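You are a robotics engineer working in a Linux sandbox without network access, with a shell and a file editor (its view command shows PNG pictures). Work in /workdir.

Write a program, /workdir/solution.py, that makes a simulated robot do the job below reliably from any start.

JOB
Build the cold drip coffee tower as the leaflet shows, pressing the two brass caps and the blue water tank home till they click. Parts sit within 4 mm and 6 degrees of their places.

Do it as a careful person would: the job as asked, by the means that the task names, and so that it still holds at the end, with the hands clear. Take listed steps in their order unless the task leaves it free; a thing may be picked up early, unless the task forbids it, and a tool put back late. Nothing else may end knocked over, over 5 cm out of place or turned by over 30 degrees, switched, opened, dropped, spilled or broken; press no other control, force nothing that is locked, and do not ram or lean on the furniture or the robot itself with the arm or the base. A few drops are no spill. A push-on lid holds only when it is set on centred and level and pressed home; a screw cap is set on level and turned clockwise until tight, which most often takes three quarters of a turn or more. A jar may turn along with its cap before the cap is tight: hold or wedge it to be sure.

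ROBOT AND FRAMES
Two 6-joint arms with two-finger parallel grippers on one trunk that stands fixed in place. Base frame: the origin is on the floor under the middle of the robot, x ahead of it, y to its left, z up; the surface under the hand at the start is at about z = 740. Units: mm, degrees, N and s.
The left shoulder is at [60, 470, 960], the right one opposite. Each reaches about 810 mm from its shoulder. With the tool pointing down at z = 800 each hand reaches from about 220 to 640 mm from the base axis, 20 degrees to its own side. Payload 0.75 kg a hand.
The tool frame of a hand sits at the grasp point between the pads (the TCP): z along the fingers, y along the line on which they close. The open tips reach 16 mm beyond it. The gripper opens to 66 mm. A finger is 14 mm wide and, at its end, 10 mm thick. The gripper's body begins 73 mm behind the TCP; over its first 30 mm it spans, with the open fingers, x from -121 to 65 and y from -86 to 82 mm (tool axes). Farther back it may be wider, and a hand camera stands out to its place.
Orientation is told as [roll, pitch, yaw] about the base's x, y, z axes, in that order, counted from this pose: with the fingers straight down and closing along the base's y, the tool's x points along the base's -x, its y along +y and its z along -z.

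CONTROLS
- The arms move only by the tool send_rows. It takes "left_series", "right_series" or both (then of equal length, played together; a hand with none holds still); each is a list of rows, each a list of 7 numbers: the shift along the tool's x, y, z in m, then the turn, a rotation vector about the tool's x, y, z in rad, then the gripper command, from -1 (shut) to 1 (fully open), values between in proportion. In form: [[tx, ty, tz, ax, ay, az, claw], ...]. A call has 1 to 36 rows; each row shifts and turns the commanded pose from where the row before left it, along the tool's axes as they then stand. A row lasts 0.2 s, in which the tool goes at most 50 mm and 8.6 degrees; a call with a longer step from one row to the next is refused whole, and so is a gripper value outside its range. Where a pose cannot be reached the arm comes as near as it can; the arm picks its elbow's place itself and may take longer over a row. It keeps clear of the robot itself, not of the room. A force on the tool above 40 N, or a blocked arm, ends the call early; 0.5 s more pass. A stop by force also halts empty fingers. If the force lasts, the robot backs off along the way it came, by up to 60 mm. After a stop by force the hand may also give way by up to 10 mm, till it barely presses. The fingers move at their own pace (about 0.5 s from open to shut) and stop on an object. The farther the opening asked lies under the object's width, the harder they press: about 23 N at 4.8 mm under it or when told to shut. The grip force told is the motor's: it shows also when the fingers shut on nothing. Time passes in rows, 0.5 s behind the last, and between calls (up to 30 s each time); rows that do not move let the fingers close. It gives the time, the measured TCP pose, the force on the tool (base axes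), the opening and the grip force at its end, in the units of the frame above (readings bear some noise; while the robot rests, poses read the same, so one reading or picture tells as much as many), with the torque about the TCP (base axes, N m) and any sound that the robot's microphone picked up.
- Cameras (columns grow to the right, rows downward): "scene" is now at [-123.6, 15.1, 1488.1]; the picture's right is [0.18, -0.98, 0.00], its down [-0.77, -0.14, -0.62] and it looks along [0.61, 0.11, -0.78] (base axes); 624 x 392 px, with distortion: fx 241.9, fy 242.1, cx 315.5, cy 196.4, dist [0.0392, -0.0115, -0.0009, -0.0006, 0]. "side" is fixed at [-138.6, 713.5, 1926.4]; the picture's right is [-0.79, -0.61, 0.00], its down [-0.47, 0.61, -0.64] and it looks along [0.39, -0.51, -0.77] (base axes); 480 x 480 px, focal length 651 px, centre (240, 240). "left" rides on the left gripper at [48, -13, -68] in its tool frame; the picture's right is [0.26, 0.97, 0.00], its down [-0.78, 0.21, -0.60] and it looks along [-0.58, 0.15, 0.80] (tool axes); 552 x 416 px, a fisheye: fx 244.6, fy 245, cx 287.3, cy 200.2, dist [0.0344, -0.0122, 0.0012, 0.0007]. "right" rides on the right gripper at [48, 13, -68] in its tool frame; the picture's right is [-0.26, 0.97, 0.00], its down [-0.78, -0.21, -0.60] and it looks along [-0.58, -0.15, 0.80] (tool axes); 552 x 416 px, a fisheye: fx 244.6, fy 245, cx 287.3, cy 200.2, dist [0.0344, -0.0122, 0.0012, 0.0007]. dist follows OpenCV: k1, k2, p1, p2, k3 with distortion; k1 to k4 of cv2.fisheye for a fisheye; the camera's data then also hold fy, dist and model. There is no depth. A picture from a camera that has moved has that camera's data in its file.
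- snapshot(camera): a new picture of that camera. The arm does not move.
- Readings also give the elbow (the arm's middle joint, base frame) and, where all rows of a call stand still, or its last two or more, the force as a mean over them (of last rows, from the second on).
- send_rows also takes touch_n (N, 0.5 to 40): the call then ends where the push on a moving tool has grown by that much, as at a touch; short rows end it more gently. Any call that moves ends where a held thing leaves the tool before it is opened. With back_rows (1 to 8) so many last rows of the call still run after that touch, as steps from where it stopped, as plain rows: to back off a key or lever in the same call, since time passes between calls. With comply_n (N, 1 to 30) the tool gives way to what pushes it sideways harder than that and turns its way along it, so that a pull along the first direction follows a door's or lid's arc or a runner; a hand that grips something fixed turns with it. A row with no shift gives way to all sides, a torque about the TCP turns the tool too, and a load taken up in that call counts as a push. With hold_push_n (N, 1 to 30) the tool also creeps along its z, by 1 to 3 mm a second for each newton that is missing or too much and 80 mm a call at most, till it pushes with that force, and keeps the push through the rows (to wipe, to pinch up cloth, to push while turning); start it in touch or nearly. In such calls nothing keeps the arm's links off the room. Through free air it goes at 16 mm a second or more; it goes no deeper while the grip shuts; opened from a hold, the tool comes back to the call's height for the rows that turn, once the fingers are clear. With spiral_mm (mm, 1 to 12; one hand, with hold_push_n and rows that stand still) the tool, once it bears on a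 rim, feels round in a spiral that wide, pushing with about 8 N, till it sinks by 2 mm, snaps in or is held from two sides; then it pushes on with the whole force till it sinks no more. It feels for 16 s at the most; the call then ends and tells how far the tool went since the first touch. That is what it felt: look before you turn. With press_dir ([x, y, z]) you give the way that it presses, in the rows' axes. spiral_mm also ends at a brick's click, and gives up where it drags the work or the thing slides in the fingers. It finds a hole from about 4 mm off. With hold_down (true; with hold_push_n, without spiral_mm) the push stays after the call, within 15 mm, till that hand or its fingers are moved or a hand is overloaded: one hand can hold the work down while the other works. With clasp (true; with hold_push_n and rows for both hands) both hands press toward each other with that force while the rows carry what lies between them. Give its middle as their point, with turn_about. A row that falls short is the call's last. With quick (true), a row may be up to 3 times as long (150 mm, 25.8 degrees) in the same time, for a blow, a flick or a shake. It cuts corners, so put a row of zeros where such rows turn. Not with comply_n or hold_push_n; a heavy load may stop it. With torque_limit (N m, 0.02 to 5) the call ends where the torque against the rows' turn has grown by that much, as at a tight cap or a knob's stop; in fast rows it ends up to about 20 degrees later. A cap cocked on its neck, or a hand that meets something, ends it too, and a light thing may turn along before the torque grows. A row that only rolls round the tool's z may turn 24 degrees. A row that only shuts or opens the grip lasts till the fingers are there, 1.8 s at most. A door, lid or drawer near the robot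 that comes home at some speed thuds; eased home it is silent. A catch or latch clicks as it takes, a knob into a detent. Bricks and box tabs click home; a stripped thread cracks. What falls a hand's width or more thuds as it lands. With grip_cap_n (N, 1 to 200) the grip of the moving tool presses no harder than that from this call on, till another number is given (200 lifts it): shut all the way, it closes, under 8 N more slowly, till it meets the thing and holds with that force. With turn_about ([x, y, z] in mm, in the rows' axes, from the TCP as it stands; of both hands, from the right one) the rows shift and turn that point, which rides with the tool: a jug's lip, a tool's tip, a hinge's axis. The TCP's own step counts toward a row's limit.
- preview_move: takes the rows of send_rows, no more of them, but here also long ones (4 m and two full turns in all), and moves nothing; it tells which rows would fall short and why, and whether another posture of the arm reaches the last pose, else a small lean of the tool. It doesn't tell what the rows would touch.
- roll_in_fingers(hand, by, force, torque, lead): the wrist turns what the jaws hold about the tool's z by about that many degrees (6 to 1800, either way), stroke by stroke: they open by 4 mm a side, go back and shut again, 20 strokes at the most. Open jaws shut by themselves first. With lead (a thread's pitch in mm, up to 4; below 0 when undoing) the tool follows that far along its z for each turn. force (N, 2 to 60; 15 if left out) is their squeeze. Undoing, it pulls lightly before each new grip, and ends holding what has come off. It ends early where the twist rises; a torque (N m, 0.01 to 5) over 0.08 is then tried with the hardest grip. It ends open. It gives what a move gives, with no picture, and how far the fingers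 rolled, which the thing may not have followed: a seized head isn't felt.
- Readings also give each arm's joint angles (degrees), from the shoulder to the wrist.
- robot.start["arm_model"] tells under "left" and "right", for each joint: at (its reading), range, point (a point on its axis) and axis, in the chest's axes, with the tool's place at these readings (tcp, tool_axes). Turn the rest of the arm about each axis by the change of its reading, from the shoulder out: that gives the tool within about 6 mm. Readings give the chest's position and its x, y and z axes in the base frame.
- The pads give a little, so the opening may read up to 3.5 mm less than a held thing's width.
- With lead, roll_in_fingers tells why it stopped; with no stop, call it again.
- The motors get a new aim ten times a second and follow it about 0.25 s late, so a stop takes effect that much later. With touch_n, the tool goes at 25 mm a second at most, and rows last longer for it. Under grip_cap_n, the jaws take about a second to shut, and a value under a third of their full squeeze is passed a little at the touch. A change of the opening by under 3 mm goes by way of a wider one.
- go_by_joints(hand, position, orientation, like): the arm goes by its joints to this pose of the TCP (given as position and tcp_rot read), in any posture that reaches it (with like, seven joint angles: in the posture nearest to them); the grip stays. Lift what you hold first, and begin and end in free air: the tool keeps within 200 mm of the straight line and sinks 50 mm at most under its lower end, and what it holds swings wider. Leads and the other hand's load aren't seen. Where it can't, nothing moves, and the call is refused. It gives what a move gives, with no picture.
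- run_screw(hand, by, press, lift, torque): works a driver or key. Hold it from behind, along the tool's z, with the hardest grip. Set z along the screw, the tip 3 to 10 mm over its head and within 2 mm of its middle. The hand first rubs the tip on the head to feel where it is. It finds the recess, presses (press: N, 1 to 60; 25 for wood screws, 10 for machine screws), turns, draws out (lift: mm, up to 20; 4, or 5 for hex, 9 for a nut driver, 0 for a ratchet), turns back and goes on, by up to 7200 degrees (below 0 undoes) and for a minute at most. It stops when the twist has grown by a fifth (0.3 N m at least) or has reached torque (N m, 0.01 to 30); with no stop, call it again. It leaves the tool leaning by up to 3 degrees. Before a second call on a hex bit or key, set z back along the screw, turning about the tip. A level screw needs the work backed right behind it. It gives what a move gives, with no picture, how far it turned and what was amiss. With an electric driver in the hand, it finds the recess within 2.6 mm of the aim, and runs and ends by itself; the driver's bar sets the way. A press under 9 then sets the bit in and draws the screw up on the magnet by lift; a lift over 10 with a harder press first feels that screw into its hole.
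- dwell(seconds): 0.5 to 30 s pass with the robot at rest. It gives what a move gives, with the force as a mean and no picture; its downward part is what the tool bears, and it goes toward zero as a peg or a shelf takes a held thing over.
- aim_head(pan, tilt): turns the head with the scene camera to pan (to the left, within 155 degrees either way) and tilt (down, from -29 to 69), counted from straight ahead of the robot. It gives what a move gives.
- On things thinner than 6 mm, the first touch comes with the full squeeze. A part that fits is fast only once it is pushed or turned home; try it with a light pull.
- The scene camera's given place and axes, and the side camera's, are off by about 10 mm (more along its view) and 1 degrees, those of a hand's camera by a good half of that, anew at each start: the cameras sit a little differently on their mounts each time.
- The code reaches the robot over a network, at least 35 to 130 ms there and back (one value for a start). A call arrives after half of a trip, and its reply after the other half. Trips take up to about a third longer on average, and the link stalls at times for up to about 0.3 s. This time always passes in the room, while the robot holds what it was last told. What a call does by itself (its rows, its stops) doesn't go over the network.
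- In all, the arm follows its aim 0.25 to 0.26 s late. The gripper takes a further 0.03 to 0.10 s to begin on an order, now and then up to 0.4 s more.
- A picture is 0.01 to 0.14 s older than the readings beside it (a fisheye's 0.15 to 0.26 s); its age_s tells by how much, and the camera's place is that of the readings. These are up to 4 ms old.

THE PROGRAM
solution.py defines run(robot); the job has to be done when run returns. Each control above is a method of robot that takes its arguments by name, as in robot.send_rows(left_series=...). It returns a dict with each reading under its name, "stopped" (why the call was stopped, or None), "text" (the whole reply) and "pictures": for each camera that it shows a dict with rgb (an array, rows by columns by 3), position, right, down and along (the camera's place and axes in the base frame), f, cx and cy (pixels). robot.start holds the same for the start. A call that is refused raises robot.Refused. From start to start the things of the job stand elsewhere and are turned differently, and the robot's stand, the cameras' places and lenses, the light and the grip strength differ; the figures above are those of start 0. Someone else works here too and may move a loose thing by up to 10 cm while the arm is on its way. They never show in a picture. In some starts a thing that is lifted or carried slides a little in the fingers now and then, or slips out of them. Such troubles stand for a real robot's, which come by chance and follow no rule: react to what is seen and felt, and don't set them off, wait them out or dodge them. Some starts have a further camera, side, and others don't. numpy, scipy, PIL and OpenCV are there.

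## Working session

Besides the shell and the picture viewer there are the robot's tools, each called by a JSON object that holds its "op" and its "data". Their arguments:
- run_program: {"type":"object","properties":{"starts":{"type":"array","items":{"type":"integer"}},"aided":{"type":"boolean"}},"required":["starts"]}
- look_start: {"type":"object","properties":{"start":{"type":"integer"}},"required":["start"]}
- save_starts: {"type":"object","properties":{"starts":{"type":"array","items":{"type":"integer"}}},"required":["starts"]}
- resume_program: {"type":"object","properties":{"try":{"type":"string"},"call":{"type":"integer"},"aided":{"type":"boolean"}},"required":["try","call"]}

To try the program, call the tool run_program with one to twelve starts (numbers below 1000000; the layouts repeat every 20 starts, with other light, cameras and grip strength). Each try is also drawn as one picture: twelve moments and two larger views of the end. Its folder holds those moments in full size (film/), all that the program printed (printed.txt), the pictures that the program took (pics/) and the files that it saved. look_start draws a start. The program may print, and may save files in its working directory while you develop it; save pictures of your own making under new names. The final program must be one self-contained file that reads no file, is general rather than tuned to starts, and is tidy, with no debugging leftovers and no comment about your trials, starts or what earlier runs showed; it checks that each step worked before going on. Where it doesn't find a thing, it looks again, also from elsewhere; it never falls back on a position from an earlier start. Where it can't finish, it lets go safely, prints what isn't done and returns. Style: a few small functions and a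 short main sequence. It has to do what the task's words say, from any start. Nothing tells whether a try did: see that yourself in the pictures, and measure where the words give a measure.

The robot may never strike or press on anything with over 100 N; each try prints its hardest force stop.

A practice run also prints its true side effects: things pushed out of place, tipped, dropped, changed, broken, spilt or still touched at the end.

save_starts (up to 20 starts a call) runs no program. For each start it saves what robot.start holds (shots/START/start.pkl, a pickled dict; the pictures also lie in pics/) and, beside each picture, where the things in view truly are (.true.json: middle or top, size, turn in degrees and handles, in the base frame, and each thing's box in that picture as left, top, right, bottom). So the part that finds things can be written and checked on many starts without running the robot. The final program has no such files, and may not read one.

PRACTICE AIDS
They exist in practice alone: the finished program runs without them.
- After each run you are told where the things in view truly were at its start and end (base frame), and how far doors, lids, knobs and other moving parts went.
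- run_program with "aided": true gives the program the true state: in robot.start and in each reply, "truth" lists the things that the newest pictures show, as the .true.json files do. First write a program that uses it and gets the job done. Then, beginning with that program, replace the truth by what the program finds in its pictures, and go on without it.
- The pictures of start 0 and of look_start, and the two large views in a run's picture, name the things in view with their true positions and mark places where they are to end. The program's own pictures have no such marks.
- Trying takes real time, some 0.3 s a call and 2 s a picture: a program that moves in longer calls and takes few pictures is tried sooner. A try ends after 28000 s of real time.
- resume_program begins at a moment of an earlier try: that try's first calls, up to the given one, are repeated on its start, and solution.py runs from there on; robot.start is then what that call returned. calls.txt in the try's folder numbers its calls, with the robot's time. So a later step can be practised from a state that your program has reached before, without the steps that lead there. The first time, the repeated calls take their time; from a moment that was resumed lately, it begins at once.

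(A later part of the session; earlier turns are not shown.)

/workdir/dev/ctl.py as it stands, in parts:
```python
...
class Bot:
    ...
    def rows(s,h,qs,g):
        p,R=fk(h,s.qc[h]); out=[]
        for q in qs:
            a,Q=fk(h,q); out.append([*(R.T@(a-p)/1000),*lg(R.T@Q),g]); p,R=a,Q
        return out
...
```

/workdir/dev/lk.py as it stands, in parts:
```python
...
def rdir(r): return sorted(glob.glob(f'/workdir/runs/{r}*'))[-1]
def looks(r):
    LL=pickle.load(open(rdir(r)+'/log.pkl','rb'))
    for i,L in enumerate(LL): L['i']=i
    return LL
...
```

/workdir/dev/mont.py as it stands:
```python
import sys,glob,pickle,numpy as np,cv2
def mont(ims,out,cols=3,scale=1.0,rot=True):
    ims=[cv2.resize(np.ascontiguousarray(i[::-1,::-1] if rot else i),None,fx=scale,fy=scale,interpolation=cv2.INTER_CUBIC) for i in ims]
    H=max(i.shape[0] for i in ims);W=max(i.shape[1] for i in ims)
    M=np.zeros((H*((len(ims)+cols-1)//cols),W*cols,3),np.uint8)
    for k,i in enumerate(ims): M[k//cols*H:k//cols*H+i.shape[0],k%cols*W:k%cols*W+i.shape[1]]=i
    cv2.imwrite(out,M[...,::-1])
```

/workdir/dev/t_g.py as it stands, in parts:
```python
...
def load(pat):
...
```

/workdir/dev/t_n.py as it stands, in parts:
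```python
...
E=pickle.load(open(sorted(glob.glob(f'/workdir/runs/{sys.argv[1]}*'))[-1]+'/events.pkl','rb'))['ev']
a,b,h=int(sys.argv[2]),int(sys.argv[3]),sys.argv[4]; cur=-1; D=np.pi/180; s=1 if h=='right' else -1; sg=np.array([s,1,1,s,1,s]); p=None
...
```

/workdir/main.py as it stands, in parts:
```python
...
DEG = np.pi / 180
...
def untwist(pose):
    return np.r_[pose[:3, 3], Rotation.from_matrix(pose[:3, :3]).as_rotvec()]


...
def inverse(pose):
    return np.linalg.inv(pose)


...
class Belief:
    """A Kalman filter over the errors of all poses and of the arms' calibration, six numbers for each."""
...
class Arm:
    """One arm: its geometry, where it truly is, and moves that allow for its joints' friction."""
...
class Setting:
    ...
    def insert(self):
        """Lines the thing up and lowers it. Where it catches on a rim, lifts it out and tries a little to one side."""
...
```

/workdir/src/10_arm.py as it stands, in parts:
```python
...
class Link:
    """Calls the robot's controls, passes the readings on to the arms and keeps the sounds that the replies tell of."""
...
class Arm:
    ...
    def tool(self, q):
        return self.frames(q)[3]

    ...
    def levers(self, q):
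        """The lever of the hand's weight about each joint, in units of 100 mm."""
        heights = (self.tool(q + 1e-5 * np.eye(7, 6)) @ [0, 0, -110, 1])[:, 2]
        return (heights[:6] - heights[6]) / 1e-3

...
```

View /workdir/v/a.png

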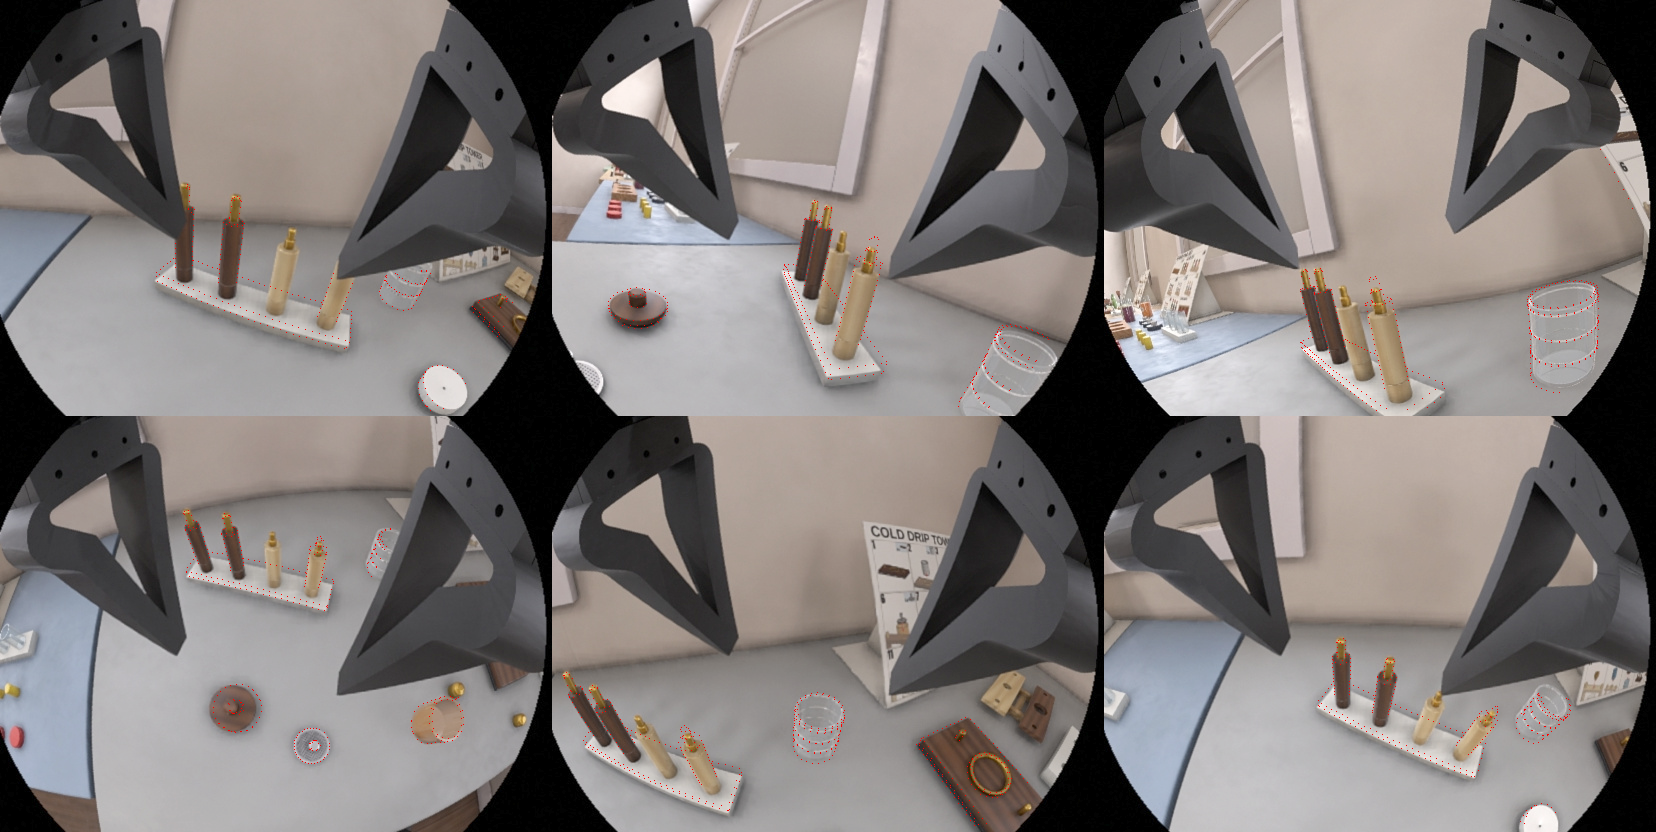

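```bash
cd /workdir/dev; export OPENBLAS_NUM_THREADS=1; sed -n '/== lid/,$p' ../runs/046_start335/detail.txt | cut -c1-210
```

```text
c606 == lid t1090.9 cpu74
c606 take lid left cost 7.2 at [452.9 424. 739.9] lean 0 hand tilt 56/56
c609 L239 come_over l j2.6/0.0 lid 0.80/336 d0.8/0.0 e[-1.6 0.6 -0.1] lean 0.0/0 foot 0 rel [16.5 0. 9.9] [-0.1 0.3 0.5] op 39.9 F[-11. -1. 5.]
c611 L240 come_over l j0.3/0.0 lid 0.78/336 d0.5/0.0 e[-1.1 0.7 -0.1] lean 0.0/0 foot 0 rel [19.8 1. 10.5] [-0.2 0.4 0.3] op 39.9 F[-10. -0. 4.]
c613 L241 come_over l j0.1/0.0 lid 0.80/330 d0.5/0.0 e[-1.4 1.1 -0.1] lean 0.0/0 foot 0 rel [20.6 -0.7 11.7] [-0.3 0.3 0.4] op 39.9 F[-9. -0. 4.]
c615 L242 come_over l j0.1/0.0 lid 0.81/327 d0.2/0.0 e[-1.3 0.9 -0.1] lean 0.0/0 foot 0 rel [19.9 1.3 13.3] [0. 0.2 0.2] op 39.9 F[-3. 1. 2.]
c617 L243 come_over l j0.0/0.0 lid 0.82/323 d0.3/0.0 e[-1.4 1.1 -0.1] lean 0.0/0 foot 0 rel [20.8 0.3 13.8] [0. 0.2 0.2] op 39.9 F[-3. 0. 1.]
c620 L244 grip l j0.0/0.0 lid 0.77/361 d0.1/0.0 e[-1.3 1.2 -0.1] lean 0.0/0 foot 0 rel [3.8 -0.2 2.3] [0.1 -0.1 -0.2] op 39.9 F[-11. -1. 5.]
c623 L245 come_over l j0.1/0.0 lid 0.81/327 d0.2/0.0 e[-1.4 1. -0.] lean 0.0/0 foot 0 rel [20.9 0.5 14.1] [0. 0.4 0.3] op 39.9 F[-7. -1. 0.]
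c625 L246 come_over l j0.0/0.0 lid 0.82/328 d0.4/0.0 e[-1.1 1.1 -0.1] lean 0.0/0 foot 0 rel [21.1 1.7 12.] [-0.3 0.4 0.3] op 39.9 F[-5. -0. 0.]
c627 L247 come_over l j0.1/0.0 lid 0.80/321 d0.3/0.0 e[-1.1 0.8 -0.] lean 0.0/0 foot 0 rel [21.7 0.7 14.4] [-0.1 0.3 0.1] op 39.9 F[-7. -0. 0.]
c629 L248 grip l j0.2/0.0 lid 0.76/350 d0.2/0.0 e[-1.1 1. -0.] lean 0.0/0 foot 0 rel [4.3 -1.7 5.4] [0.3 -0.6 -0.3] op 39.9 F[-12. -1. 4.]
c632 L249 come_over l j0.1/0.0 lid 0.80/324 d0.4/0.0 e[-1.5 1.1 -0.] lean 0.1/0 foot 0 rel [21.7 -0.7 14.5] [-0.1 0.2 0.2] op 39.9 F[-8. -1. 1.]
c634 L250 grip l j0.3/0.0 lid 0.76/346 d0.1/0.0 e[-1.4 1.2 -0.] lean 0.1/0 foot 0 rel [3.4 -1.1 5.7] [0.1 -0.6 -0.3] op 39.9 F[-10. -1. 4.]
* c636 PRINT lid: the hand did not come down on it
c638 take lid left cost 7.1 at [452.6 425.2 740.] lean 0 hand tilt 56/56
c640 L251 come_over l j0.0/0.0 lid 0.83/308 d0.2/0.0 e[-1.5 1.3 -0.] lean 0.1/0 foot 0 rel [26.5 -1.3 19.9] [0.2 -0.5 -0.3] op 39.9 F[-11. -1. 4.]
c642 L252 come_over l j0.1/0.0 lid 0.84/314 d0.5/0.0 e[-1.1 1.6 -0.] lean 0.1/0 foot 0 rel [25.5 -0.3 17.2] [0.2 -0.4 -0.1] op 39.9 F[-8. -2. 3.]
c644 L253 come_over l j0.0/0.0 lid 0.81/314 d0.4/0.0 e[-1.5 1.4 -0.] lean 0.1/0 foot 0 rel [24.3 0.3 18.1] [0.2 -0.1 -0.] op 39.9 F[-11. -2. 4.]
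c646 L254 come_over l j0.0/0.0 lid 0.82/314 d0.1/0.0 e[-1.4 1.2 -0.] lean 0.1/0 foot 0 rel [23.4 0.7 16.8] [0. -0. -0.1] op 39.9 F[-11. -1. 4.]
c648 L255 grip l j0.4/0.0 lid 0.75/355 d0.1/0.0 e[-1.5 1.3 -0.] lean 0.1/0 foot 0 rel [1.2 0.4 1.4] [0. 0.1 -0.1] op 39.9 F[-11. -1. 6.]
c651 L256 take l j0.0/0.0 lid 0.76/315 d1.1/0.4 e[-1.5 0.3 0.5] lean 1.6/1 foot 18 rel [-0.2 0. 0.8] [0.1 0.3 -0.2] op 16.6 F[12. 2. -6.]
c655 L257 change_view l j0.6/0.3 lid 0.67/330 d0.9/0.5 e[4.5 0.7 -0.4] lean 0.8/1 foot 316 off [-0.7 -3.4 36.6] mis 3.4 op 16.6 F[6. -7. 4.]
c656 L258 change_view r j1.4/0.1 lid 0.67/197 d0.7/0.0 e[4.2 1. 0.] lean 0.8/1 foot 316 off [0.2 -2.9 37.] mis 2.9
c660 L259 line_up l j0.4/0.1 lid 0.68/321 d0.4/0.5 e[4.4 1.4 0.2] lean 0.5/2 foot 286 off [-3.2 -0.9 7.2] mis 3.4 op 16.6 F[4. -7. -0.]
c661 L260 line_up r j0.2/0.0 lid 0.69/165 d0.2/0.3 e[4.5 1.4 0.4] lean 0.6/2 foot 286 off [-3.3 -0.9 7.4] mis 3.4
c665 L261 line_up l j0.6/0.1 lid 0.67/325 d0.4/0.3 e[4. 0.6 -0.5] lean 0.3/2 foot 287 off [-4. -0.1 8.5] mis 4.0 op 16.6 F[12. -18. 3.]
c666 L262 line_up r j0.2/0.0 lid 0.67/166 d0.3/0.1 e[3.9 1.8 -0.3] lean 0.4/2 foot 288 off [-3.9 -0.1 8.7] mis 3.9
c670 L263 line_up l j0.3/0.1 lid 0.67/322 d0.3/0.4 e[3.5 1.1 0.2] lean 0.5/3 foot 291 off [-1.7 -0.5 13.2] mis 1.8 op 16.6 F[13. -18. 4.]
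c671 L264 line_up r j0.1/0.0 lid 0.67/167 d0.2/0.3 e[3.5 1.2 0.4] lean 0.8/3 foot 291 off [-1.8 -0.5 13.4] mis 1.8
c675 L265 line_up l j0.3/0.1 lid 0.69/323 d0.2/0.2 e[3.6 1.1 0.1] lean 0.4/2 foot 293 off [-0.9 -0.8 14.1] mis 1.2 op 16.6 F[14. -20. 4.]
c676 L266 line_up r j0.2/0.0 lid 0.69/166 d0.0/0.1 e[3.6 1.2 0.1] lean 0.5/2 foot 293 off [-0.9 -0.8 14.1] mis 1.2
c678 L267 enter l j0.3/0.0 lid 0.70/310 d0.4/0.1 e[4.5 0.7 0.] lean 0.9/2 foot 281 off [-1. 0.3 3.] mis 1.1 op 16.6 F[12. -19. 4.]
c680 L268 seat l j0.1/0.0 lid 0.70/312 d0.5/0.4 e[4.3 1.5 0.5] lean 1.6/2 foot 279 off [-0.1 1.2 0.5] mis 1.8 op 16.6 F[11. -19. 4.]
c684 L269 check l j0.6/0.1 lid 0.59/278 d1.6/0.5 e[5.7 -0.7 -3.3] lean 2.2/8 foot 279 off [-3. -2.4 0.7] mis 5.1 op 39.4 F[-9. 14. -6.]
c685 L270 check r j0.3/0.0 lid 0.56/191 d2.0/0.4 e[4.5 0.5 -2.] lean 2.6/8 foot 279 off [-1.5 -1.7 2.] mis 3.9
c685 leave left [2. -0.5 0. -4.2 0.6 0.6], right [0.2 0.2 -0.4 0. -1.6 -1.7]
* c687 END looks 271 t1213.6 wall 1190 cpu 78 mem 476
```

```bash
cd /workdir/dev; export OPENBLAS_NUM_THREADS=1; python3 lk.py 046_start335 265 266 267 268 269 270 s=3 c=80 cols=3; python3 - <<'E'
import sys; sys.path.insert(0,'/workdir/dev')
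from lk import *
LL=looks('046_start335')
for i in range(239,271): L=LL[i]; print(i,L['fn'],L['h'][0],'read',L['read']/DEG,'cmd-read',(L['command']-L['read'])/DEG,L['ways'].astype(int),[ (t['centre'],t['tilt']) for t in L['truth'] if 'tank' in t['name'] and i>256])
E
```

```text
239 come_over l read [  5.9  56.5  70.  -24.8 102.4 150.8] cmd-read [-0.4 -1.3 -0.6  0.1 -0.2  0.5] [-1  1 -1  1 -1  1] []
240 come_over l read [  5.9  56.   70.3 -24.8 102.7 150.9] cmd-read [-0.2 -1.3 -0.7  0.1 -0.1  0.4] [-1  1 -1  1 -1  1] []
241 come_over l read [  5.7  56.   69.9 -24.7 103.  150.5] cmd-read [-0.  -1.5 -0.5 -0.  -0.1  0.8] [-1  1 -1  1 -1  1] []
242 come_over l read [  6.1  55.8  70.2 -24.7 102.7 151. ] cmd-read [-0.3 -1.5 -0.6 -0.   0.1  0.5] [-1  1 -1  1 -1  1] []
243 come_over l read [  6.1  55.8  70.  -24.8 102.9 150.8] cmd-read [-0.3 -1.8 -0.4  0.   0.1  0.6] [-1  1 -1  1 -1  1] []
244 grip l read [  6.   58.2  69.3 -24.5 101.  152.1] cmd-read [-0.2 -1.1 -1.   0.1 -0.   0.5] [-1  1 -1  1 -1  1] []
245 come_over l read [  6.1  55.9  69.9 -24.8 103.1 150.7] cmd-read [-0.3 -2.1 -0.6  0.2 -0.1  0.6] [-1  1 -1  1 -1  1] []
246 come_over l read [  6.   55.8  70.3 -24.6 103.  150.9] cmd-read [-0.3 -2.3 -0.8 -0.   0.   0.6] [-1  1 -1  1 -1  1] []
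247 come_over l read [  6.   55.7  69.9 -24.7 103.2 150.8] cmd-read [-0.3 -2.4 -0.5  0.  -0.1  0.6] [-1  1 -1  1 -1  1] []
248 grip l read [  6.   58.   68.9 -24.5 101.  151.9] cmd-read [-0.3 -1.3 -0.7  0.1 -0.2  0.7] [-1  1 -1  1 -1  1] []
249 come_over l read [  5.9  55.7  69.9 -24.8 103.1 150.7] cmd-read [-0.2 -2.4 -0.4  0.1 -0.2  0.8] [-1  1 -1  1 -1  1] []
250 grip l read [  6.   58.1  68.8 -24.3 101.2 152. ] cmd-read [ 0.2 -1.4 -0.2 -0.  -0.5  0.9] [ 1  1 -1  1 -1  1] []
251 come_over l read [  6.   54.5  70.2 -24.7 103.1 150.8] cmd-read [ 0.2 -1.4 -0.3  0.  -0.2  0.7] [ 1  1 -1  1 -1  1] []
252 come_over l read [  6.   54.6  70.7 -24.7 102.6 151. ] cmd-read [ 0.1 -1.3 -0.8  0.   0.2  0.6] [ 1  1 -1  1 -1  1] []
253 come_over l read [  6.2  55.   70.2 -24.7 103.  150.9] cmd-read [ 0.  -1.3 -0.7  0.1 -0.   0.6] [ 1  1 -1  1 -1  1] []
254 come_over l read [  6.1  55.2  70.2 -24.6 103.  151.1] cmd-read [-0.  -1.4 -0.6 -0.  -0.1  0.5] [ 1  1 -1  1 -1  1] []
255 grip l read [  6.1  58.8  69.  -24.4 101.  152.2] cmd-read [-0.3 -1.3 -0.6  0.  -0.3  0.4] [-1  1 -1  1 -1  1] []
256 take l read [  5.9  56.4  70.8 -24.7 102.9 150.8] cmd-read [-0.2 -3.6  0.  -0.3  0.6  0.1] [-1 -1  1 -1  1 -1] []
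257 change_view l read [-57.3  45.6  31.5  10.2  46.2  -8. ] cmd-read [-0.7 -4.2  3.3  1.  -2.1 -0.4] [-1 -1  1  1 -1 -1] [([479.0, -114.0, 1070.0], 1), ([476.0, -115.0, 991.0], 0)]
258 change_view r read [ 30.  -13.1 119.5  43.1  24.1 -49. ] cmd-read [ 0.3 -0.  -0.2  0.4 -0.7  0. ] [ 1  1  1  1 -1 -1] [([479.0, -114.0, 1070.0], 1), ([476.0, -115.0, 991.0], 0)]
259 line_up l read [-57.7  44.5  39.4  11.6  39.6  -9.6] cmd-read [-0.8 -4.9  2.7  1.5 -2.  -0.7] [-1 -1  1  1 -1 -1] [([478.0, -118.0, 1040.0], 2), ([476.0, -115.0, 991.0], 0)]
260 line_up r read [ 30.1 -13.  119.6  43.1  24.  -49. ] cmd-read [ 0.1 -0.1 -0.3  0.3 -0.5  0. ] [ 1  1  1  1 -1 -1] [([478.0, -118.0, 1040.0], 2), ([476.0, -115.0, 991.0], 0)]
261 line_up l read [-57.8  44.9  38.1  11.7  40.8  -9.3] cmd-read [-0.8 -5.5  3.3  1.5 -2.1 -0.6] [-1 -1  1  1 -1 -1] [([478.0, -118.0, 1042.0], 2), ([477.0, -114.0, 991.0], 0)]
262 line_up r read [ 30.1 -12.9 119.6  43.1  24.  -49. ] cmd-read [ 0.1 -0.2 -0.3  0.3 -0.6  0. ] [ 1  1  1  1 -1 -1] [([478.0, -119.0, 1042.0], 2), ([477.0, -114.0, 991.0], 0)]
263 line_up l read [-57.7  44.5  37.9  11.6  41.7  -9.1] cmd-read [-0.7 -5.5  3.5  1.3 -2.4 -0.4] [-1 -1  1  1 -1 -1] [([478.0, -116.0, 1046.0], 3), ([477.0, -113.0, 991.0], 0)]
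264 line_up r read [ 30.2 -12.9 119.7  43.1  23.9 -48.9] cmd-read [ 0.1 -0.2 -0.3  0.3 -0.4 -0. ] [ 1  1  1  1 -1 -1] [([478.0, -116.0, 1046.0], 3), ([477.0, -113.0, 991.0], 0)]
265 line_up l read [-57.5  44.8  36.9  10.6  42.9  -7.9] cmd-read [-0.9 -5.4  3.2  1.6 -1.9 -0.9] [-1 -1  1  1 -1 -1] [([478.0, -115.0, 1047.0], 2), ([477.0, -113.0, 991.0], 0)]
266 line_up r read [ 30.2 -12.8 119.7  43.2  23.9 -49. ] cmd-read [ 0.1 -0.3 -0.4  0.2 -0.4  0. ] [ 1  1  1  1 -1 -1] [([478.0, -115.0, 1047.0], 2), ([477.0, -113.0, 991.0], 0)]
267 enter l read [-57.6  43.8  41.   11.   39.5  -8.5] cmd-read [-0.7 -5.   2.9  1.5 -1.9 -0.7] [-1 -1  1  1 -1 -1] [([476.0, -115.0, 1036.0], 2), ([477.0, -114.0, 991.0], 1)]
268 seat l read [-57.6  42.9  43.2  11.1  37.9  -8.7] cmd-read [-0.8 -4.7  2.4  1.5 -1.7 -0.8] [-1 -1  1  1 -1 -1] [([475.0, -115.0, 1033.0], 2), ([476.0, -114.0, 991.0], 1)]
269 check l read [-57.   46.5  28.8   7.3  47.6  -5.9] cmd-read [-0.8 -2.8  2.5  1.3 -1.7 -0.5] [-1  1 -1 -1  1  1] [([478.0, -114.0, 1037.0], 8), ([477.0, -114.0, 991.0], 0)]
270 check r read [ 30.2 -12.7 119.7  43.2  23.9 -49. ] cmd-read [ 0.1 -0.3 -0.4  0.3 -0.4  0. ] [ 1  1  1  1 -1 -1] [([478.0, -114.0, 1037.0], 8), ([477.0, -114.0, 991.0], 0)]
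```

View /workdir/v/a.png

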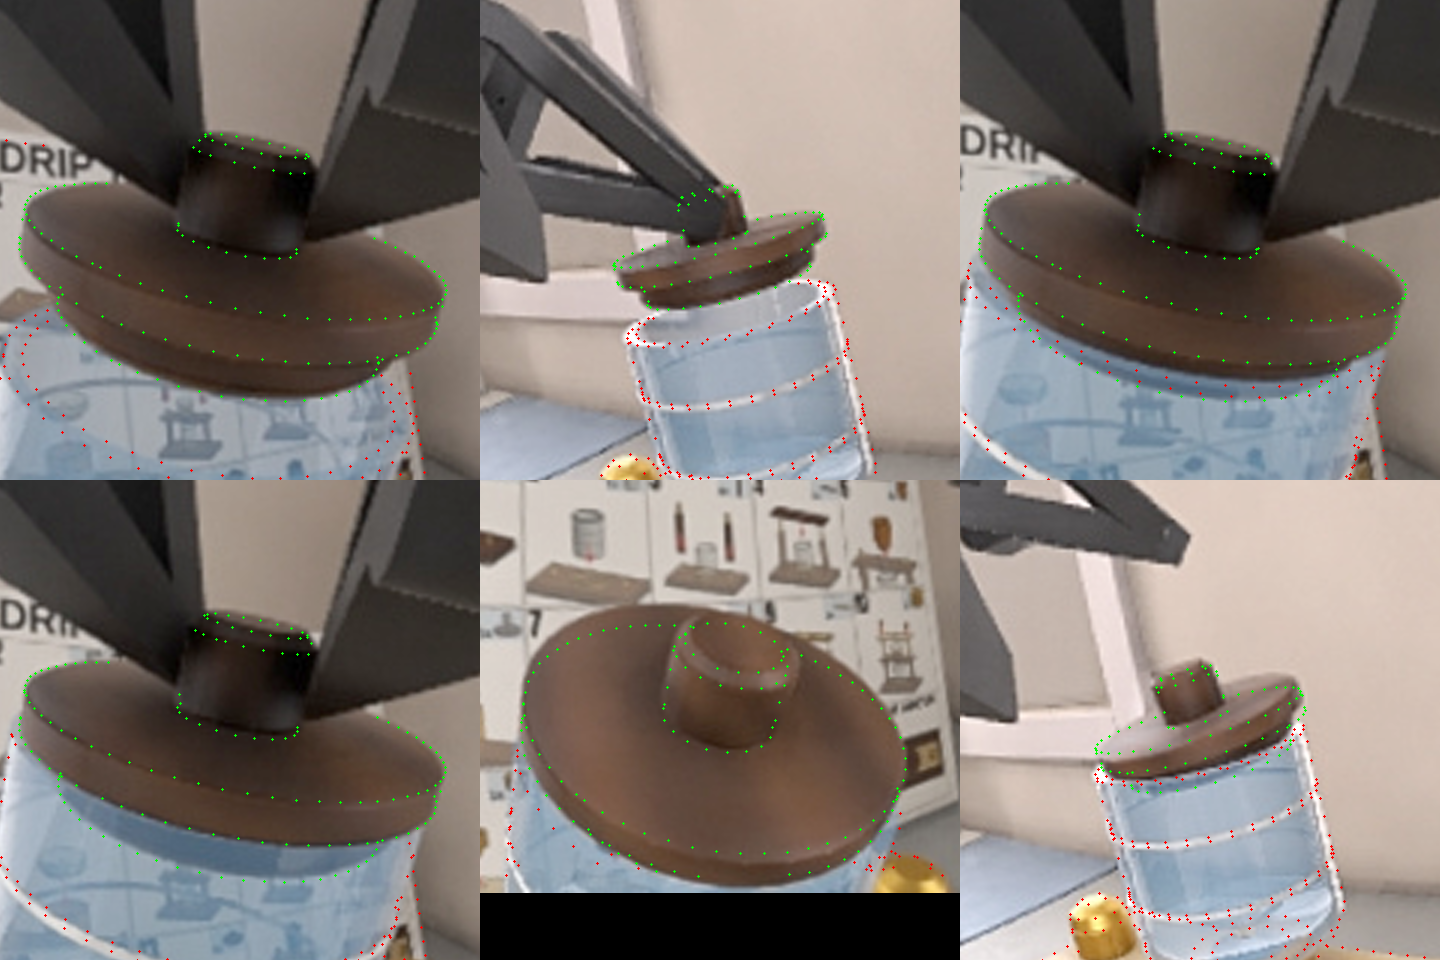

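```bash
cd /workdir/dev; export OPENBLAS_NUM_THREADS=1; cat t_n.py | head -30; cat > t_lead.py <<'E'
"collect (lever, ways, command-read) at ends of calls where the joint really moved that way"
from lk import *
OUT=[]
for d in sorted(glob.glob('/workdir/runs/04[0236]*')):
    r=d.split('/')[-1]
    try: E=pickle.load(open(d+'/events.pkl','rb')); LL=looks(r)
    except Exception: continue
    class Rb: start=E['start']
    ev=[]
    for e in E['ev']:
        if e[0]=='note': ev.append(e)
        if e[0]=='look': ev+=LL[e[3]]['notes']
    for n in('left','right'):
        arm=Arm(Link(Rb),n,Belief()); rows=[]; last=None
        for _,h,rep,ways,cmd,grip in ev:
            if h!=n: continue
            q=np.radians(rep[n+'_joint angles'])[[0,1,3,4,5,6]]*arm.signs
            if last is not None and not np.allclose(cmd,last[1]) and cmd.any(): rows.append((q,cmd,ways,arm.levers(q),q-last[0],np.r_[grip,rep[n+'_opening'],rep[n+'_force'],0]))
            last=q,cmd
        OUT.append((r,n,np.array(rows)))
pickle.dump(OUT,open('/tmp/lead.pkl','wb'))
E
python3 t_lead.py; cat > t_lead2.py <<'E'
from lk import *
np.set_printoptions(precision=2,suppress=True,linewidth=200)
OUT=pickle.load(open('/tmp/lead.pkl','rb'))
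def rfit(A,b):
    w=np.ones(len(b))
    for _ in range(20):
        x=np.linalg.lstsq(A*w[:,None],b*w,rcond=None)[0]; e=b-A@x; w=1/np.sqrt(1+(e/.25)**2)
    return x,e
ALL={j:[] for j in range(6)}
for r,n,R in OUT:
    q,cmd,ways,lev,mv,x=R.transpose(1,0,2); s=f'{r[-3:]}{n[0]}'
    for j in range(6):
        k=(mv[:,j]*ways[:,j]>1.5*DEG)
        if k.sum()<25: continue
        A=np.c_[lev[:,j],ways[:,j],ways[:,j]*abs(lev[:,j])][k]; 
        if j in(0,5): A=A[:,1:2]
        c,e=rfit(A,(cmd-q)[k,j]/DEG); ALL[j].append(np.r_[c,1.48*np.median(abs(e))])
        if j in(1,2,4): s+=f' | {c} {1.48*np.median(abs(e)):.2f}'
    if r[:3]=='046': print(s)
for j in ALL: a=np.array(ALL[j]); print(j,len(a),np.median(a,0),a.std(0),a.min(0),a.max(0))
E
python3 t_lead2.py
```

```text
"t_n.py RUN lookFrom lookTo hand: command and reading changes, call by call"
import pickle,numpy as np,sys,glob
np.set_printoptions(precision=2,suppress=True,linewidth=200,sign=' ',floatmode='fixed')
E=pickle.load(open(sorted(glob.glob(f'/workdir/runs/{sys.argv[1]}*'))[-1]+'/events.pkl','rb'))['ev']
a,b,h=int(sys.argv[2]),int(sys.argv[3]),sys.argv[4]; cur=-1; D=np.pi/180; s=1 if h=='right' else -1; sg=np.array([s,1,1,s,1,s]); p=None
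for e in E:
    if e[0]=='look':
        cur=e[3]
        if a<=cur<=b: print('look',cur,e[1])
    if e[0]=='note' and e[1]==h:
        r=e[2]; q=np.array(r[h+'_joint angles'])[[0,1,3,4,5,6]]*sg; c=e[4]/D; P=np.array(r[h+'_position'])
        if a<=cur<b and p is not None: print('dc',c-p[1],'dq',np.round(q-p[0],1),'lead',c-q,'dP',P-p[2]); last=q
        p=q,c,P
print(last)Traceback (most recent call last):
  File "/workdir/dev/t_lead.py", line 14, in <module>
    arm=Arm(Link(Rb),n,Belief()); rows=[]; last=None
  File "/workdir/main.py", line 332, in __init__
    self.picture, camera = Picture(view), shift(*view["position"])
                           ~~~~~~~^^^^^^
  File "/workdir/main.py", line 646, in __init__
    radii, flat = angles * np.polyval([*data["dist"][::-1], 1], angles ** 2), np.tan(angles / 2)
                                        ~~~~^^^^^^^^
TypeError: 'NoneType' object is not subscriptable
Traceback (most recent call last):
  File "/workdir/dev/t_lead2.py", line 10, in <module>
    for r,n,R in OUT:
        ^^^^^
ValueError: too many values to unpack (expected 3)
```

```bash
cd /workdir/dev; export OPENBLAS_NUM_THREADS=1; sed -i "s#04\[0236\]\*#04[026]*#" t_lead.py; python3 t_lead.py && python3 t_lead2.py
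```

```text
320l | [0.31 0.36 0.19] 0.14 | [0.08 0.36 0.02] 0.31 | [0.46 0.14 0.04] 0.32
320r | [0.34 0.53 0.12] 0.17 | [0.   0.22 0.09] 0.22 | [0.47 0.05 0.45] 0.35
321l | [0.32 0.28 0.2 ] 0.22 | [ 0.06  0.54 -0.05] 0.30 | [0.7  0.17 0.18] 0.27
321r | [0.31 0.06 0.22] 0.27 | [ 0.06  0.71 -0.12] 0.33 | [0.58 0.22 0.27] 0.23
322l | [0.32 0.66 0.1 ] 0.20 | [ 0.06  1.83 -0.44] 0.34 | [ 0.41  0.31 -0.23] 0.28
322r | [ 0.32 -0.14  0.28] 0.31 | [ 0.12  1.7  -0.39] 0.48 | [0.35 0.14 0.21] 0.34
323l | [ 0.3  -0.02  0.27] 0.23 | [0.22 0.36 0.03] 0.37 | [-0.13  0.39 -0.2 ] 0.39
323r | [0.3  0.15 0.22] 0.18 | [ 0.14  0.8  -0.07] 0.13 | [0.47 0.25 0.33] 0.23
324l | [0.3  0.31 0.17] 0.19 | [ 0.12  0.88 -0.15] 0.39 | [ 0.18  0.42 -0.64] 0.38
324r | [0.31 0.23 0.19] 0.22 | [0.16 0.2  0.11] 0.36 | [-0.05  0.28 -0.2 ] 0.35
325l | [0.32 0.22 0.19] 0.14 | [0.05 0.32 0.1 ] 0.21 | [ 0.85  0.3  -0.17] 0.23
325r | [0.31 0.13 0.23] 0.19 | [ 0.11  0.48 -0.02] 0.26 | [ 0.37  0.37 -0.41] 0.18
326l | [ 0.32 -0.06  0.24] 0.19 | [ 0.07  0.64 -0.08] 0.24 | [0.38 0.19 0.52] 0.24
326r | [0.33 0.36 0.18] 0.23 | [0.06 0.41 0.02] 0.31 | [0.46 0.17 0.4 ] 0.23
331l | [0.3  0.21 0.2 ] 0.21 | [ 0.16  1.14 -0.23] 0.31 | [0.18 0.12 0.23] 0.25
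331r | [0.34 0.16 0.21] 0.21 | [ 0.05  0.55 -0.08] 0.21 | [0.53 0.12 0.21] 0.21
333l | [0.32 0.35 0.2 ] 0.21 | [ 0.1   0.76 -0.1 ] 0.24 | [0.28 0.18 0.11] 0.23
333r | [0.33 0.24 0.2 ] 0.20 | [ 0.07 -0.01  0.15] 0.22 | [0.53 0.2  0.02] 0.20
334l | [0.37 0.53 0.13] 0.51 | [ 0.09 -0.62  0.39] 0.44 | [0.03 0.17 0.36] 0.29
334r | [ 0.28 -0.12  0.3 ] 0.21 | [0.09 0.03 0.13] 0.28 | [0.21 0.31 0.03] 0.36
335l | [0.34 0.56 0.12] 0.40 | [ 0.06  0.49 -0.04] 0.33 | [0.51 0.07 0.53] 0.38
335r | [0.31 0.18 0.21] 0.16 | [ 0.12  0.64 -0.1 ] 0.23 | [0.1  0.23 0.15] 0.21
338l | [0.33 0.17 0.19] 0.20 | [0.05 0.09 0.11] 0.33 | [0.63 0.18 0.13] 0.33
338r | [0.32 0.23 0.2 ] 0.22 | [0.11 0.46 0.02] 0.29 | [ 0.32  0.26 -0.08] 0.31
0 67 [0.19 0.16] [0.04 0.05] [0.09 0.09] [0.34 0.28]
1 68 [0.31 0.23 0.2  0.21] [0.02 0.22 0.05 0.07] [ 0.28 -0.63  0.05  0.14] [0.45 0.73 0.39 0.51]
2 68 [0.09 0.44 0.01 0.29] [0.04 0.41 0.14 0.08] [-0.   -0.62 -0.44  0.13] [0.22 1.83 0.39 0.54]
3 65 [0.84 0.16 0.09 0.28] [0.73 0.07 0.76 0.1 ] [-1.67 -0.01 -1.    0.13] [4.38 0.39 3.96 0.73]
4 68 [0.43 0.23 0.1  0.26] [0.25 0.08 0.25 0.06] [-0.13  0.04 -0.64  0.18] [1.   0.42 0.54 0.42]
5 68 [0.24 0.35] [0.06 0.11] [0.12 0.2 ] [0.38 0.78]
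```

```bash
cd /workdir/dev; export OPENBLAS_NUM_THREADS=1; cat > t_lead3.py <<'E'
from lk import *
np.set_printoptions(precision=1,suppress=True,linewidth=200)
OUT=pickle.load(open('/tmp/lead.pkl','rb'))
E=pickle.load(open(rdir('046_start335')+'/events.pkl','rb'))
class Rb: start=E['start']
arm=Arm(Link(Rb),'left',Belief())
DR=np.array([0,.31,.09,.8,.43,0])*DEG; F0=np.array([.19,.23,.44,.16,.25,.24])*DEG; F1=np.array([0,.2,0,0,0,0])*DEG
for r,n,R in OUT:
    q,cmd,ways,lev,mv,x=R.transpose(1,0,2)
    k=np.flatnonzero((mv*ways>.8*DEG)[:,1:3].all(1))
    e=np.array([untwist(inverse(arm.tool(q[i]))@arm.tool(cmd[i]-DR*lev[i]-ways[i]*(F0+F1*abs(lev[i])))) for i in k]); e[:,3:]/=DEG
    if r[-3:]+n[0] in sys.argv[1:]:
        print(r,n)
        for c in np.array_split(np.arange(len(k)),14): print(k[c[0]],np.median(e[c],0),np.median(x[k[c],:2],0))
    elif len(sys.argv)==1:
        print(r[:3],r[-3:]+n[0],len(q),*[np.median(e[c],0)[:3] for c in np.array_split(np.arange(len(k)),4)])
E
python3 t_lead3.py 335l 334l; python3 t_lead3.py | grep ^046
```

```text
046_start334 left
2 [ 1.   0.5  1.1  0.1 -0.   0.1] [66.  65.9]
6 [-0.2  0.5  0.2 -0.1 -0.2 -0.2] [66.  65.9]
9 [ 0.3 -0.1  0.4 -0.1 -0.1 -0.2] [66.  65.9]
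13 [-0.1 -0.1 -1.  -0.1 -0.1  0. ] [ 0.  54.2]
21 [ 1.1  0.7 -1.7 -0.1  0.  -0.1] [43.  43.1]
32 [ 0.3  2.1  1.4 -0.5  0.1 -0.3] [43.  42.7]
39 [-0.9  1.  -1.4 -0.2 -0.1 -0. ] [ 0.  19.8]
46 [ 2.  -0.7  2.3 -0.1  0.  -0.3] [43.  43.1]
55 [-3.4 -0.3 -3.3 -0.2 -0.8 -0.4] [33.  58.1]
81 [-2.2 -0.2 -6.8 -0.4 -0.5 -0.1] [21.5 27. ]
102 [-1.7 -1.4 -5.8 -0.3 -0.5 -0.1] [ 0.  19.6]
116 [-3.6 -2.  -4.  -0.2 -0.5 -0. ] [43.  42.9]
119 [-3.1 -0.5 -4.8 -0.1 -0.5 -0.2] [21.5 31.2]
122 [-0.4 -1.2 -5.2 -0.  -0.7 -0.2] [21.5 31.1]
046_start335 left
2 [-0.5 -0.5 -1.3  0.1  0.   0. ] [66.  65.7]
8 [-0.5  0.2 -0.9  0.1 -0.  -0.2] [66.  65.7]
14 [-1.1 -0.3 -0.5 -0.  -0.  -0. ] [43.  42.8]
25 [-0.4 -0.   0.1  0.1 -0.1 -0. ] [66.  65.6]
37 [-0.1  0.3  0.4 -0.  -0.2  0.1] [66.  65.9]
55 [ 0.4  0.1 -0.   0.1 -0.2  0.3] [43.  42.9]
80 [ 0.6  0.1 -0.2 -0.1 -0.2  0.1] [43. 43.]
89 [-0.8 -3.1  1.4  0.1 -0.5  0.2] [66.  65.8]
94 [-0.4 -0.6 -2.   0.3 -0.5  0.3] [66.  65.8]
100 [-1.8 -3.3 -3.4  0.  -1.   0.7] [66.  65.8]
106 [-3.9  1.9 -6.7 -0.3  1.1  1. ] [39.5 39.9]
119 [-4.4  1.9 -6.1 -0.5  1.1  0.9] [39.5 39.9]
125 [-4.1  1.  -5.8 -0.3  1.   0.8] [19.8 28.2]
144 [ 0.8 -4.  -4.5 -0.1 -0.6  0.8] [19.8 28. ]
046 320l 150 [-0.1  0.3 -0.1] [ 0.1  0.6 -0.7] [0.1 0.  0.1] [0.3 0.2 0.6]
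046 320r 171 [ 0.1 -0.4  0.5] [-0.5  0.1 -0. ] [0.8 0.2 0.4] [ 0.  -0.2 -0.2]
046 321l 150 [-0.5  0.4  0.3] [-0.5  0.3 -0.2] [-0.4  0.1 -0.2] [ 0.4 -0.7 -0. ]
046 321r 174 [ 0.2 -0.7  1.1] [ 0.4  2.4 -0.5] [ 0.4 -0.7 -0. ] [-0.4 -0.8  0.6]
046 322l 173 [0.  0.1 0.5] [ 0.7 -0.8  0.5] [ 0.1  0.2 -0.2] [ 0.6 -0.1  0.3]
046 322r 215 [-0.   0.1  0.5] [-0.5  0.1  0.1] [-0.5  0.6 -0.2] [-0.4 -0.4 -0.1]
046 323l 122 [-0.3 -0.1 -0.7] [ 0.3  0.7 -0.8] [-0.1 -0.7  0.1] [-1.3  0.5 -0.8]
046 323r 157 [-0.4 -0.2  0.3] [-0.4 -0.6  0.1] [ 0.1 -0.  -0. ] [-0.2  0.9  0.1]
046 324l 153 [ 0.2  0.5 -0.4] [0.4 0.1 0.4] [ 0.4  1.3 -0.3] [-0.1  0.1 -0.8]
046 324r 239 [0.3 0.9 0.4] [-0.3 -0.5 -0.1] [ 0.2  0.9 -0.3] [-0.3  0.1 -0. ]
046 325l 52 [0.7 0.3 0.9] [ 0.1  0.3 -0.4] [0.2 0.1 0.7] [ 0.3 -0.1  0.6]
046 325r 49 [ 0.1  0.1 -0. ] [ 0.1  0.5 -0.8] [-0.4 -0.2 -0.2] [ 0.1 -0.2 -0.1]
046 326l 172 [-0.3  0.5  0.1] [-0.5 -0.3  0.3] [1.5 1.1 0.6] [-0.5  1.4 -0.2]
046 326r 106 [ 0.6  0.3 -0.4] [-0.2  0.1 -0.1] [ 0.4 -0.1 -0.1] [ 0.7 -0.2  0.8]
046 331l 132 [-0.1 -0.8 -0. ] [-0.8 -0.8 -0.6] [-0.3  1.5 -0.4] [-0.5  0.1  0.9]
046 331r 159 [-0.  -0.   0.5] [-0.1 -0.3 -0.3] [-0.5  0.3 -0.1] [ 0.2  0.6 -1.5]
046 333l 151 [ 0.2 -0.4  0.4] [ 1.   0.3 -0.4] [ 0.4 -0.4 -0.4] [0.5 0.3 0.4]
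046 333r 137 [ 0.5  0.5 -0.2] [ 0.2 -0.5 -0.1] [ 0.  -0.2  0.5] [ 0.1  1.1 -0.6]
046 334l 128 [0.3 0.5 0.4] [ 0.3  0.6 -1. ] [-0.9  0.1 -1.4] [-2.2 -1.1 -5.3]
046 334r 156 [-0.  -0.4 -0.1] [-0.1 -0.5  0.7] [-0.2  0.1  0.9] [-0.3  0.1  0.5]
046 335l 149 [-0.5 -0.5 -0.7] [-0.1  0.2  0.1] [-0.7 -2.  -2. ] [-3.9  1.6 -5.9]
046 335r 217 [-0.2  0.   0.1] [-0.4 -0.9  0. ] [-0.6  0.4 -0.2] [-0.5  0.3 -0.3]
046 338l 148 [-0.1  0.2  0.3] [-0.1 -0.5 -0.6] [ 0.4 -0.8 -0.4] [ 0.3  0.2 -0.6]
046 338r 148 [0.1 0.3 0.1] [ 0.1  0.3 -0.4] [ 0.1  0.2 -0.1] [-0.1 -1.1 -0.7]
```

```bash
cd /workdir/dev; export OPENBLAS_NUM_THREADS=1; cat > t_lead4.py <<'E'
from lk import *
np.set_printoptions(precision=1,suppress=True,linewidth=200)
OUT=pickle.load(open('/tmp/lead.pkl','rb'))
E=pickle.load(open(rdir('046_start335')+'/events.pkl','rb'))
class Rb: start=E['start']
arm=Arm(Link(Rb),'left',Belief())
DR=np.array([0,.31,.09,.8,.43,0])*DEG; F0=np.array([.19,.23,.44,.16,.25,.24])*DEG; F1=np.array([0,.2,0,0,0,0])*DEG
for r,n,R in OUT:
    q,cmd,ways,lev,mv,x=R.transpose(1,0,2)
    if r[-3:]+n[0]==sys.argv[1]:
        for i in range(int(sys.argv[2]),int(sys.argv[3])):
            if (mv[i]*ways[i]>.8*DEG)[1:3].all():
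                e=arm.tool(cmd[i]-DR*lev[i]-ways[i]*(F0+F1*abs(lev[i])))@inverse(arm.tool(q[i])); d=arm.tool(cmd[i]-DR*lev[i]-ways[i]*(F0+F1*abs(lev[i])))[:3,3]-arm.tool(q[i])[:3,3]
                print(i,cmd[i]/DEG,'d',d,untwist(e)[3:]/DEG,x[i,0])
E
python3 t_lead4.py 335l 78 108; python3 t_lead4.py 334l 44 70; grep -h TEXT ../runs/046_start335/detail.txt ../runs/046_start334/detail.txt | cut -c1-200
```

```text
79 [-33.2  46.7  65.2   3.8  53.    1.1] d [ 0.  -1.1  0.9] [-0.5 -0.3 -0.3] 43.0
80 [-33.2  41.   60.7   4.   60.7   0.9] d [0.7 0.6 0.3] [-0.1 -0.2 -0. ] 0.0
82 [-62.4  38.3  79.5   4.6  47.9  -1.3] d [-0.2  0.6  0.1] [-0.  -0.1 -0.1] 0.0
86 [-62.5  33.7  76.9   4.6  52.5  -1.4] d [-1.2  1.3 -2. ] [ 0.1  0.  -0.3] 43.0
87 [ -1.6 -20.  111.4   3.9  87.   -0.7] d [0.4 1.2 0.5] [ 0.1 -0.3 -0.4] 43.0
88 [-69.9  33.2  65.9  40.5  40.3 -51.5] d [-1.4  0.2 -0.4] [-0.1 -0.3 -0.1] 66.0
89 [ -2.  -20.1 111.6   4.1  87.   -0.5] d [ 0.9  1.8 -1.3] [-0.1 -0.1 -0.2] 66.0
90 [-68.9  44.7  54.   18.8  22.7 -17.5] d [-4.5 -0.4  3.9] [-0.1 -0.7 -0.5] 66.0
91 [ -1.9 -20.1 112.    4.   85.7  -0.5] d [-0.2  0.3  0.8] [-0.5 -0.6 -0. ] 66.0
92 [-71.8  50.   57.6  38.8  28.9 -46.5] d [  4.2 -18.5  -4.4] [-0.4 -0.3 -0.1] 66.0
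93 [ -2.  -20.  111.7   3.9  85.8  -0.7] d [-12.3   0.4 -46.7] [-0.2 -0.8 -1.1] 66.0
94 [-80.2  34.   60.7  64.8  65.  -83.9] d [-5.4  0.7  3.1] [-0.5 -0.4 -0.5] 66.0
96 [ -2.2 -19.8 111.3   4.5  87.2  -1.2] d [-0.2  2.5  2.2] [-0.2 -0.7 -0.1] 66.0
97 [-52.5   3.4 101.9   8.3  24.   -5.7] d [-2.8  0.   2.4] [-0.1 -0.4 -0.7] 66.0
98 [-28.4  54.3  43.7 -77.5  79.2  97.4] d [-5.6  0.3  6. ] [-0.4 -0.8 -0.7] 66.0
99 [ -2.2 -19.8 111.4   4.6  87.   -1.2] d [-0.4  1.1  0.8] [-0.1 -0.6 -0.3] 66.0
100 [-76.1  58.4  42.7   9.1  19.5  -6.1] d [  3.1 -63.3 -32.1] [-0.6 -1.4  0.4] 66.0
102 [-49.4  30.3  61.5 -22.6  43.1  36.4] d [-5.6  0.2  7.8] [-0.2 -1.1 -0.6] 66.0
103 [ -1.9 -20.  111.6   4.4  86.9  -0.7] d [-1.6  1.7  3.1] [-0.3 -1.2 -0.5] 66.0
104 [-59.1  14.4  87.6  17.8  28.2 -18.2] d [-5.2  0.7  5.6] [-0.4 -1.1 -0.5] 66.0
105 [ -2.  -20.2 111.5   4.1  87.1  -0.4] d [-2.   2.   3.6] [-0.4 -1.1 -0.2] 66.0
106 [-43.1  24.2  87.4 -82.1  27.6  97.7] d [-4.9  0.9  7. ] [-0.2 -1.4 -0.6] 66.0
107 [  5.5  55.2  69.4 -24.7 102.3 151.3] d [ 3.2 -0.4  6.3] [ 0.1 -1.3 -0.3] 39.5
46 [-52.2  51.5  41.9  -0.2  48.9  -0.8] d [ 1.3  1.5 -3.1] [ 0.1 -0.   0.2] 43.0
47 [  0.4 -20.1 110.7  -1.6  88.9   1.5] d [-1.5 -0.7  0.5] [0.2 0.  0.3] 43.0
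48 [ -89.1   52.9   53.    66.9   95.6 -109. ] d [ 20.2 -40.2 -52.1] [-0.4 -0.6  0. ] 66.0
55 [-36.8  17.6 127.   33.6  23.7 -68.8] d [ 2.8 -0.8  4.8] [ 0.1 -0.9  0.4] 66.0
56 [-36.9   9.3 125.1  24.1  30.8 -58. ] d [1.5 0.1 3.7] [ 0.  -0.7  0.4] 0.0
* c364 TEXT stopped in row 12 (right hand): the held thing left the tool; the commanded pose is now the measured one
c477 TEXT heard: snap
* c494 TEXT stopped in row 1 (right hand): the held thing left the tool; the commanded pose is now the measured one
c527 TEXT heard: snap
c600 TEXT heard: snap
* c132 TEXT stopped in row 8 (right hand): the force on the tool passed its limit at 41 N (the readings are from after the stop); the commanded pose is now the me
```

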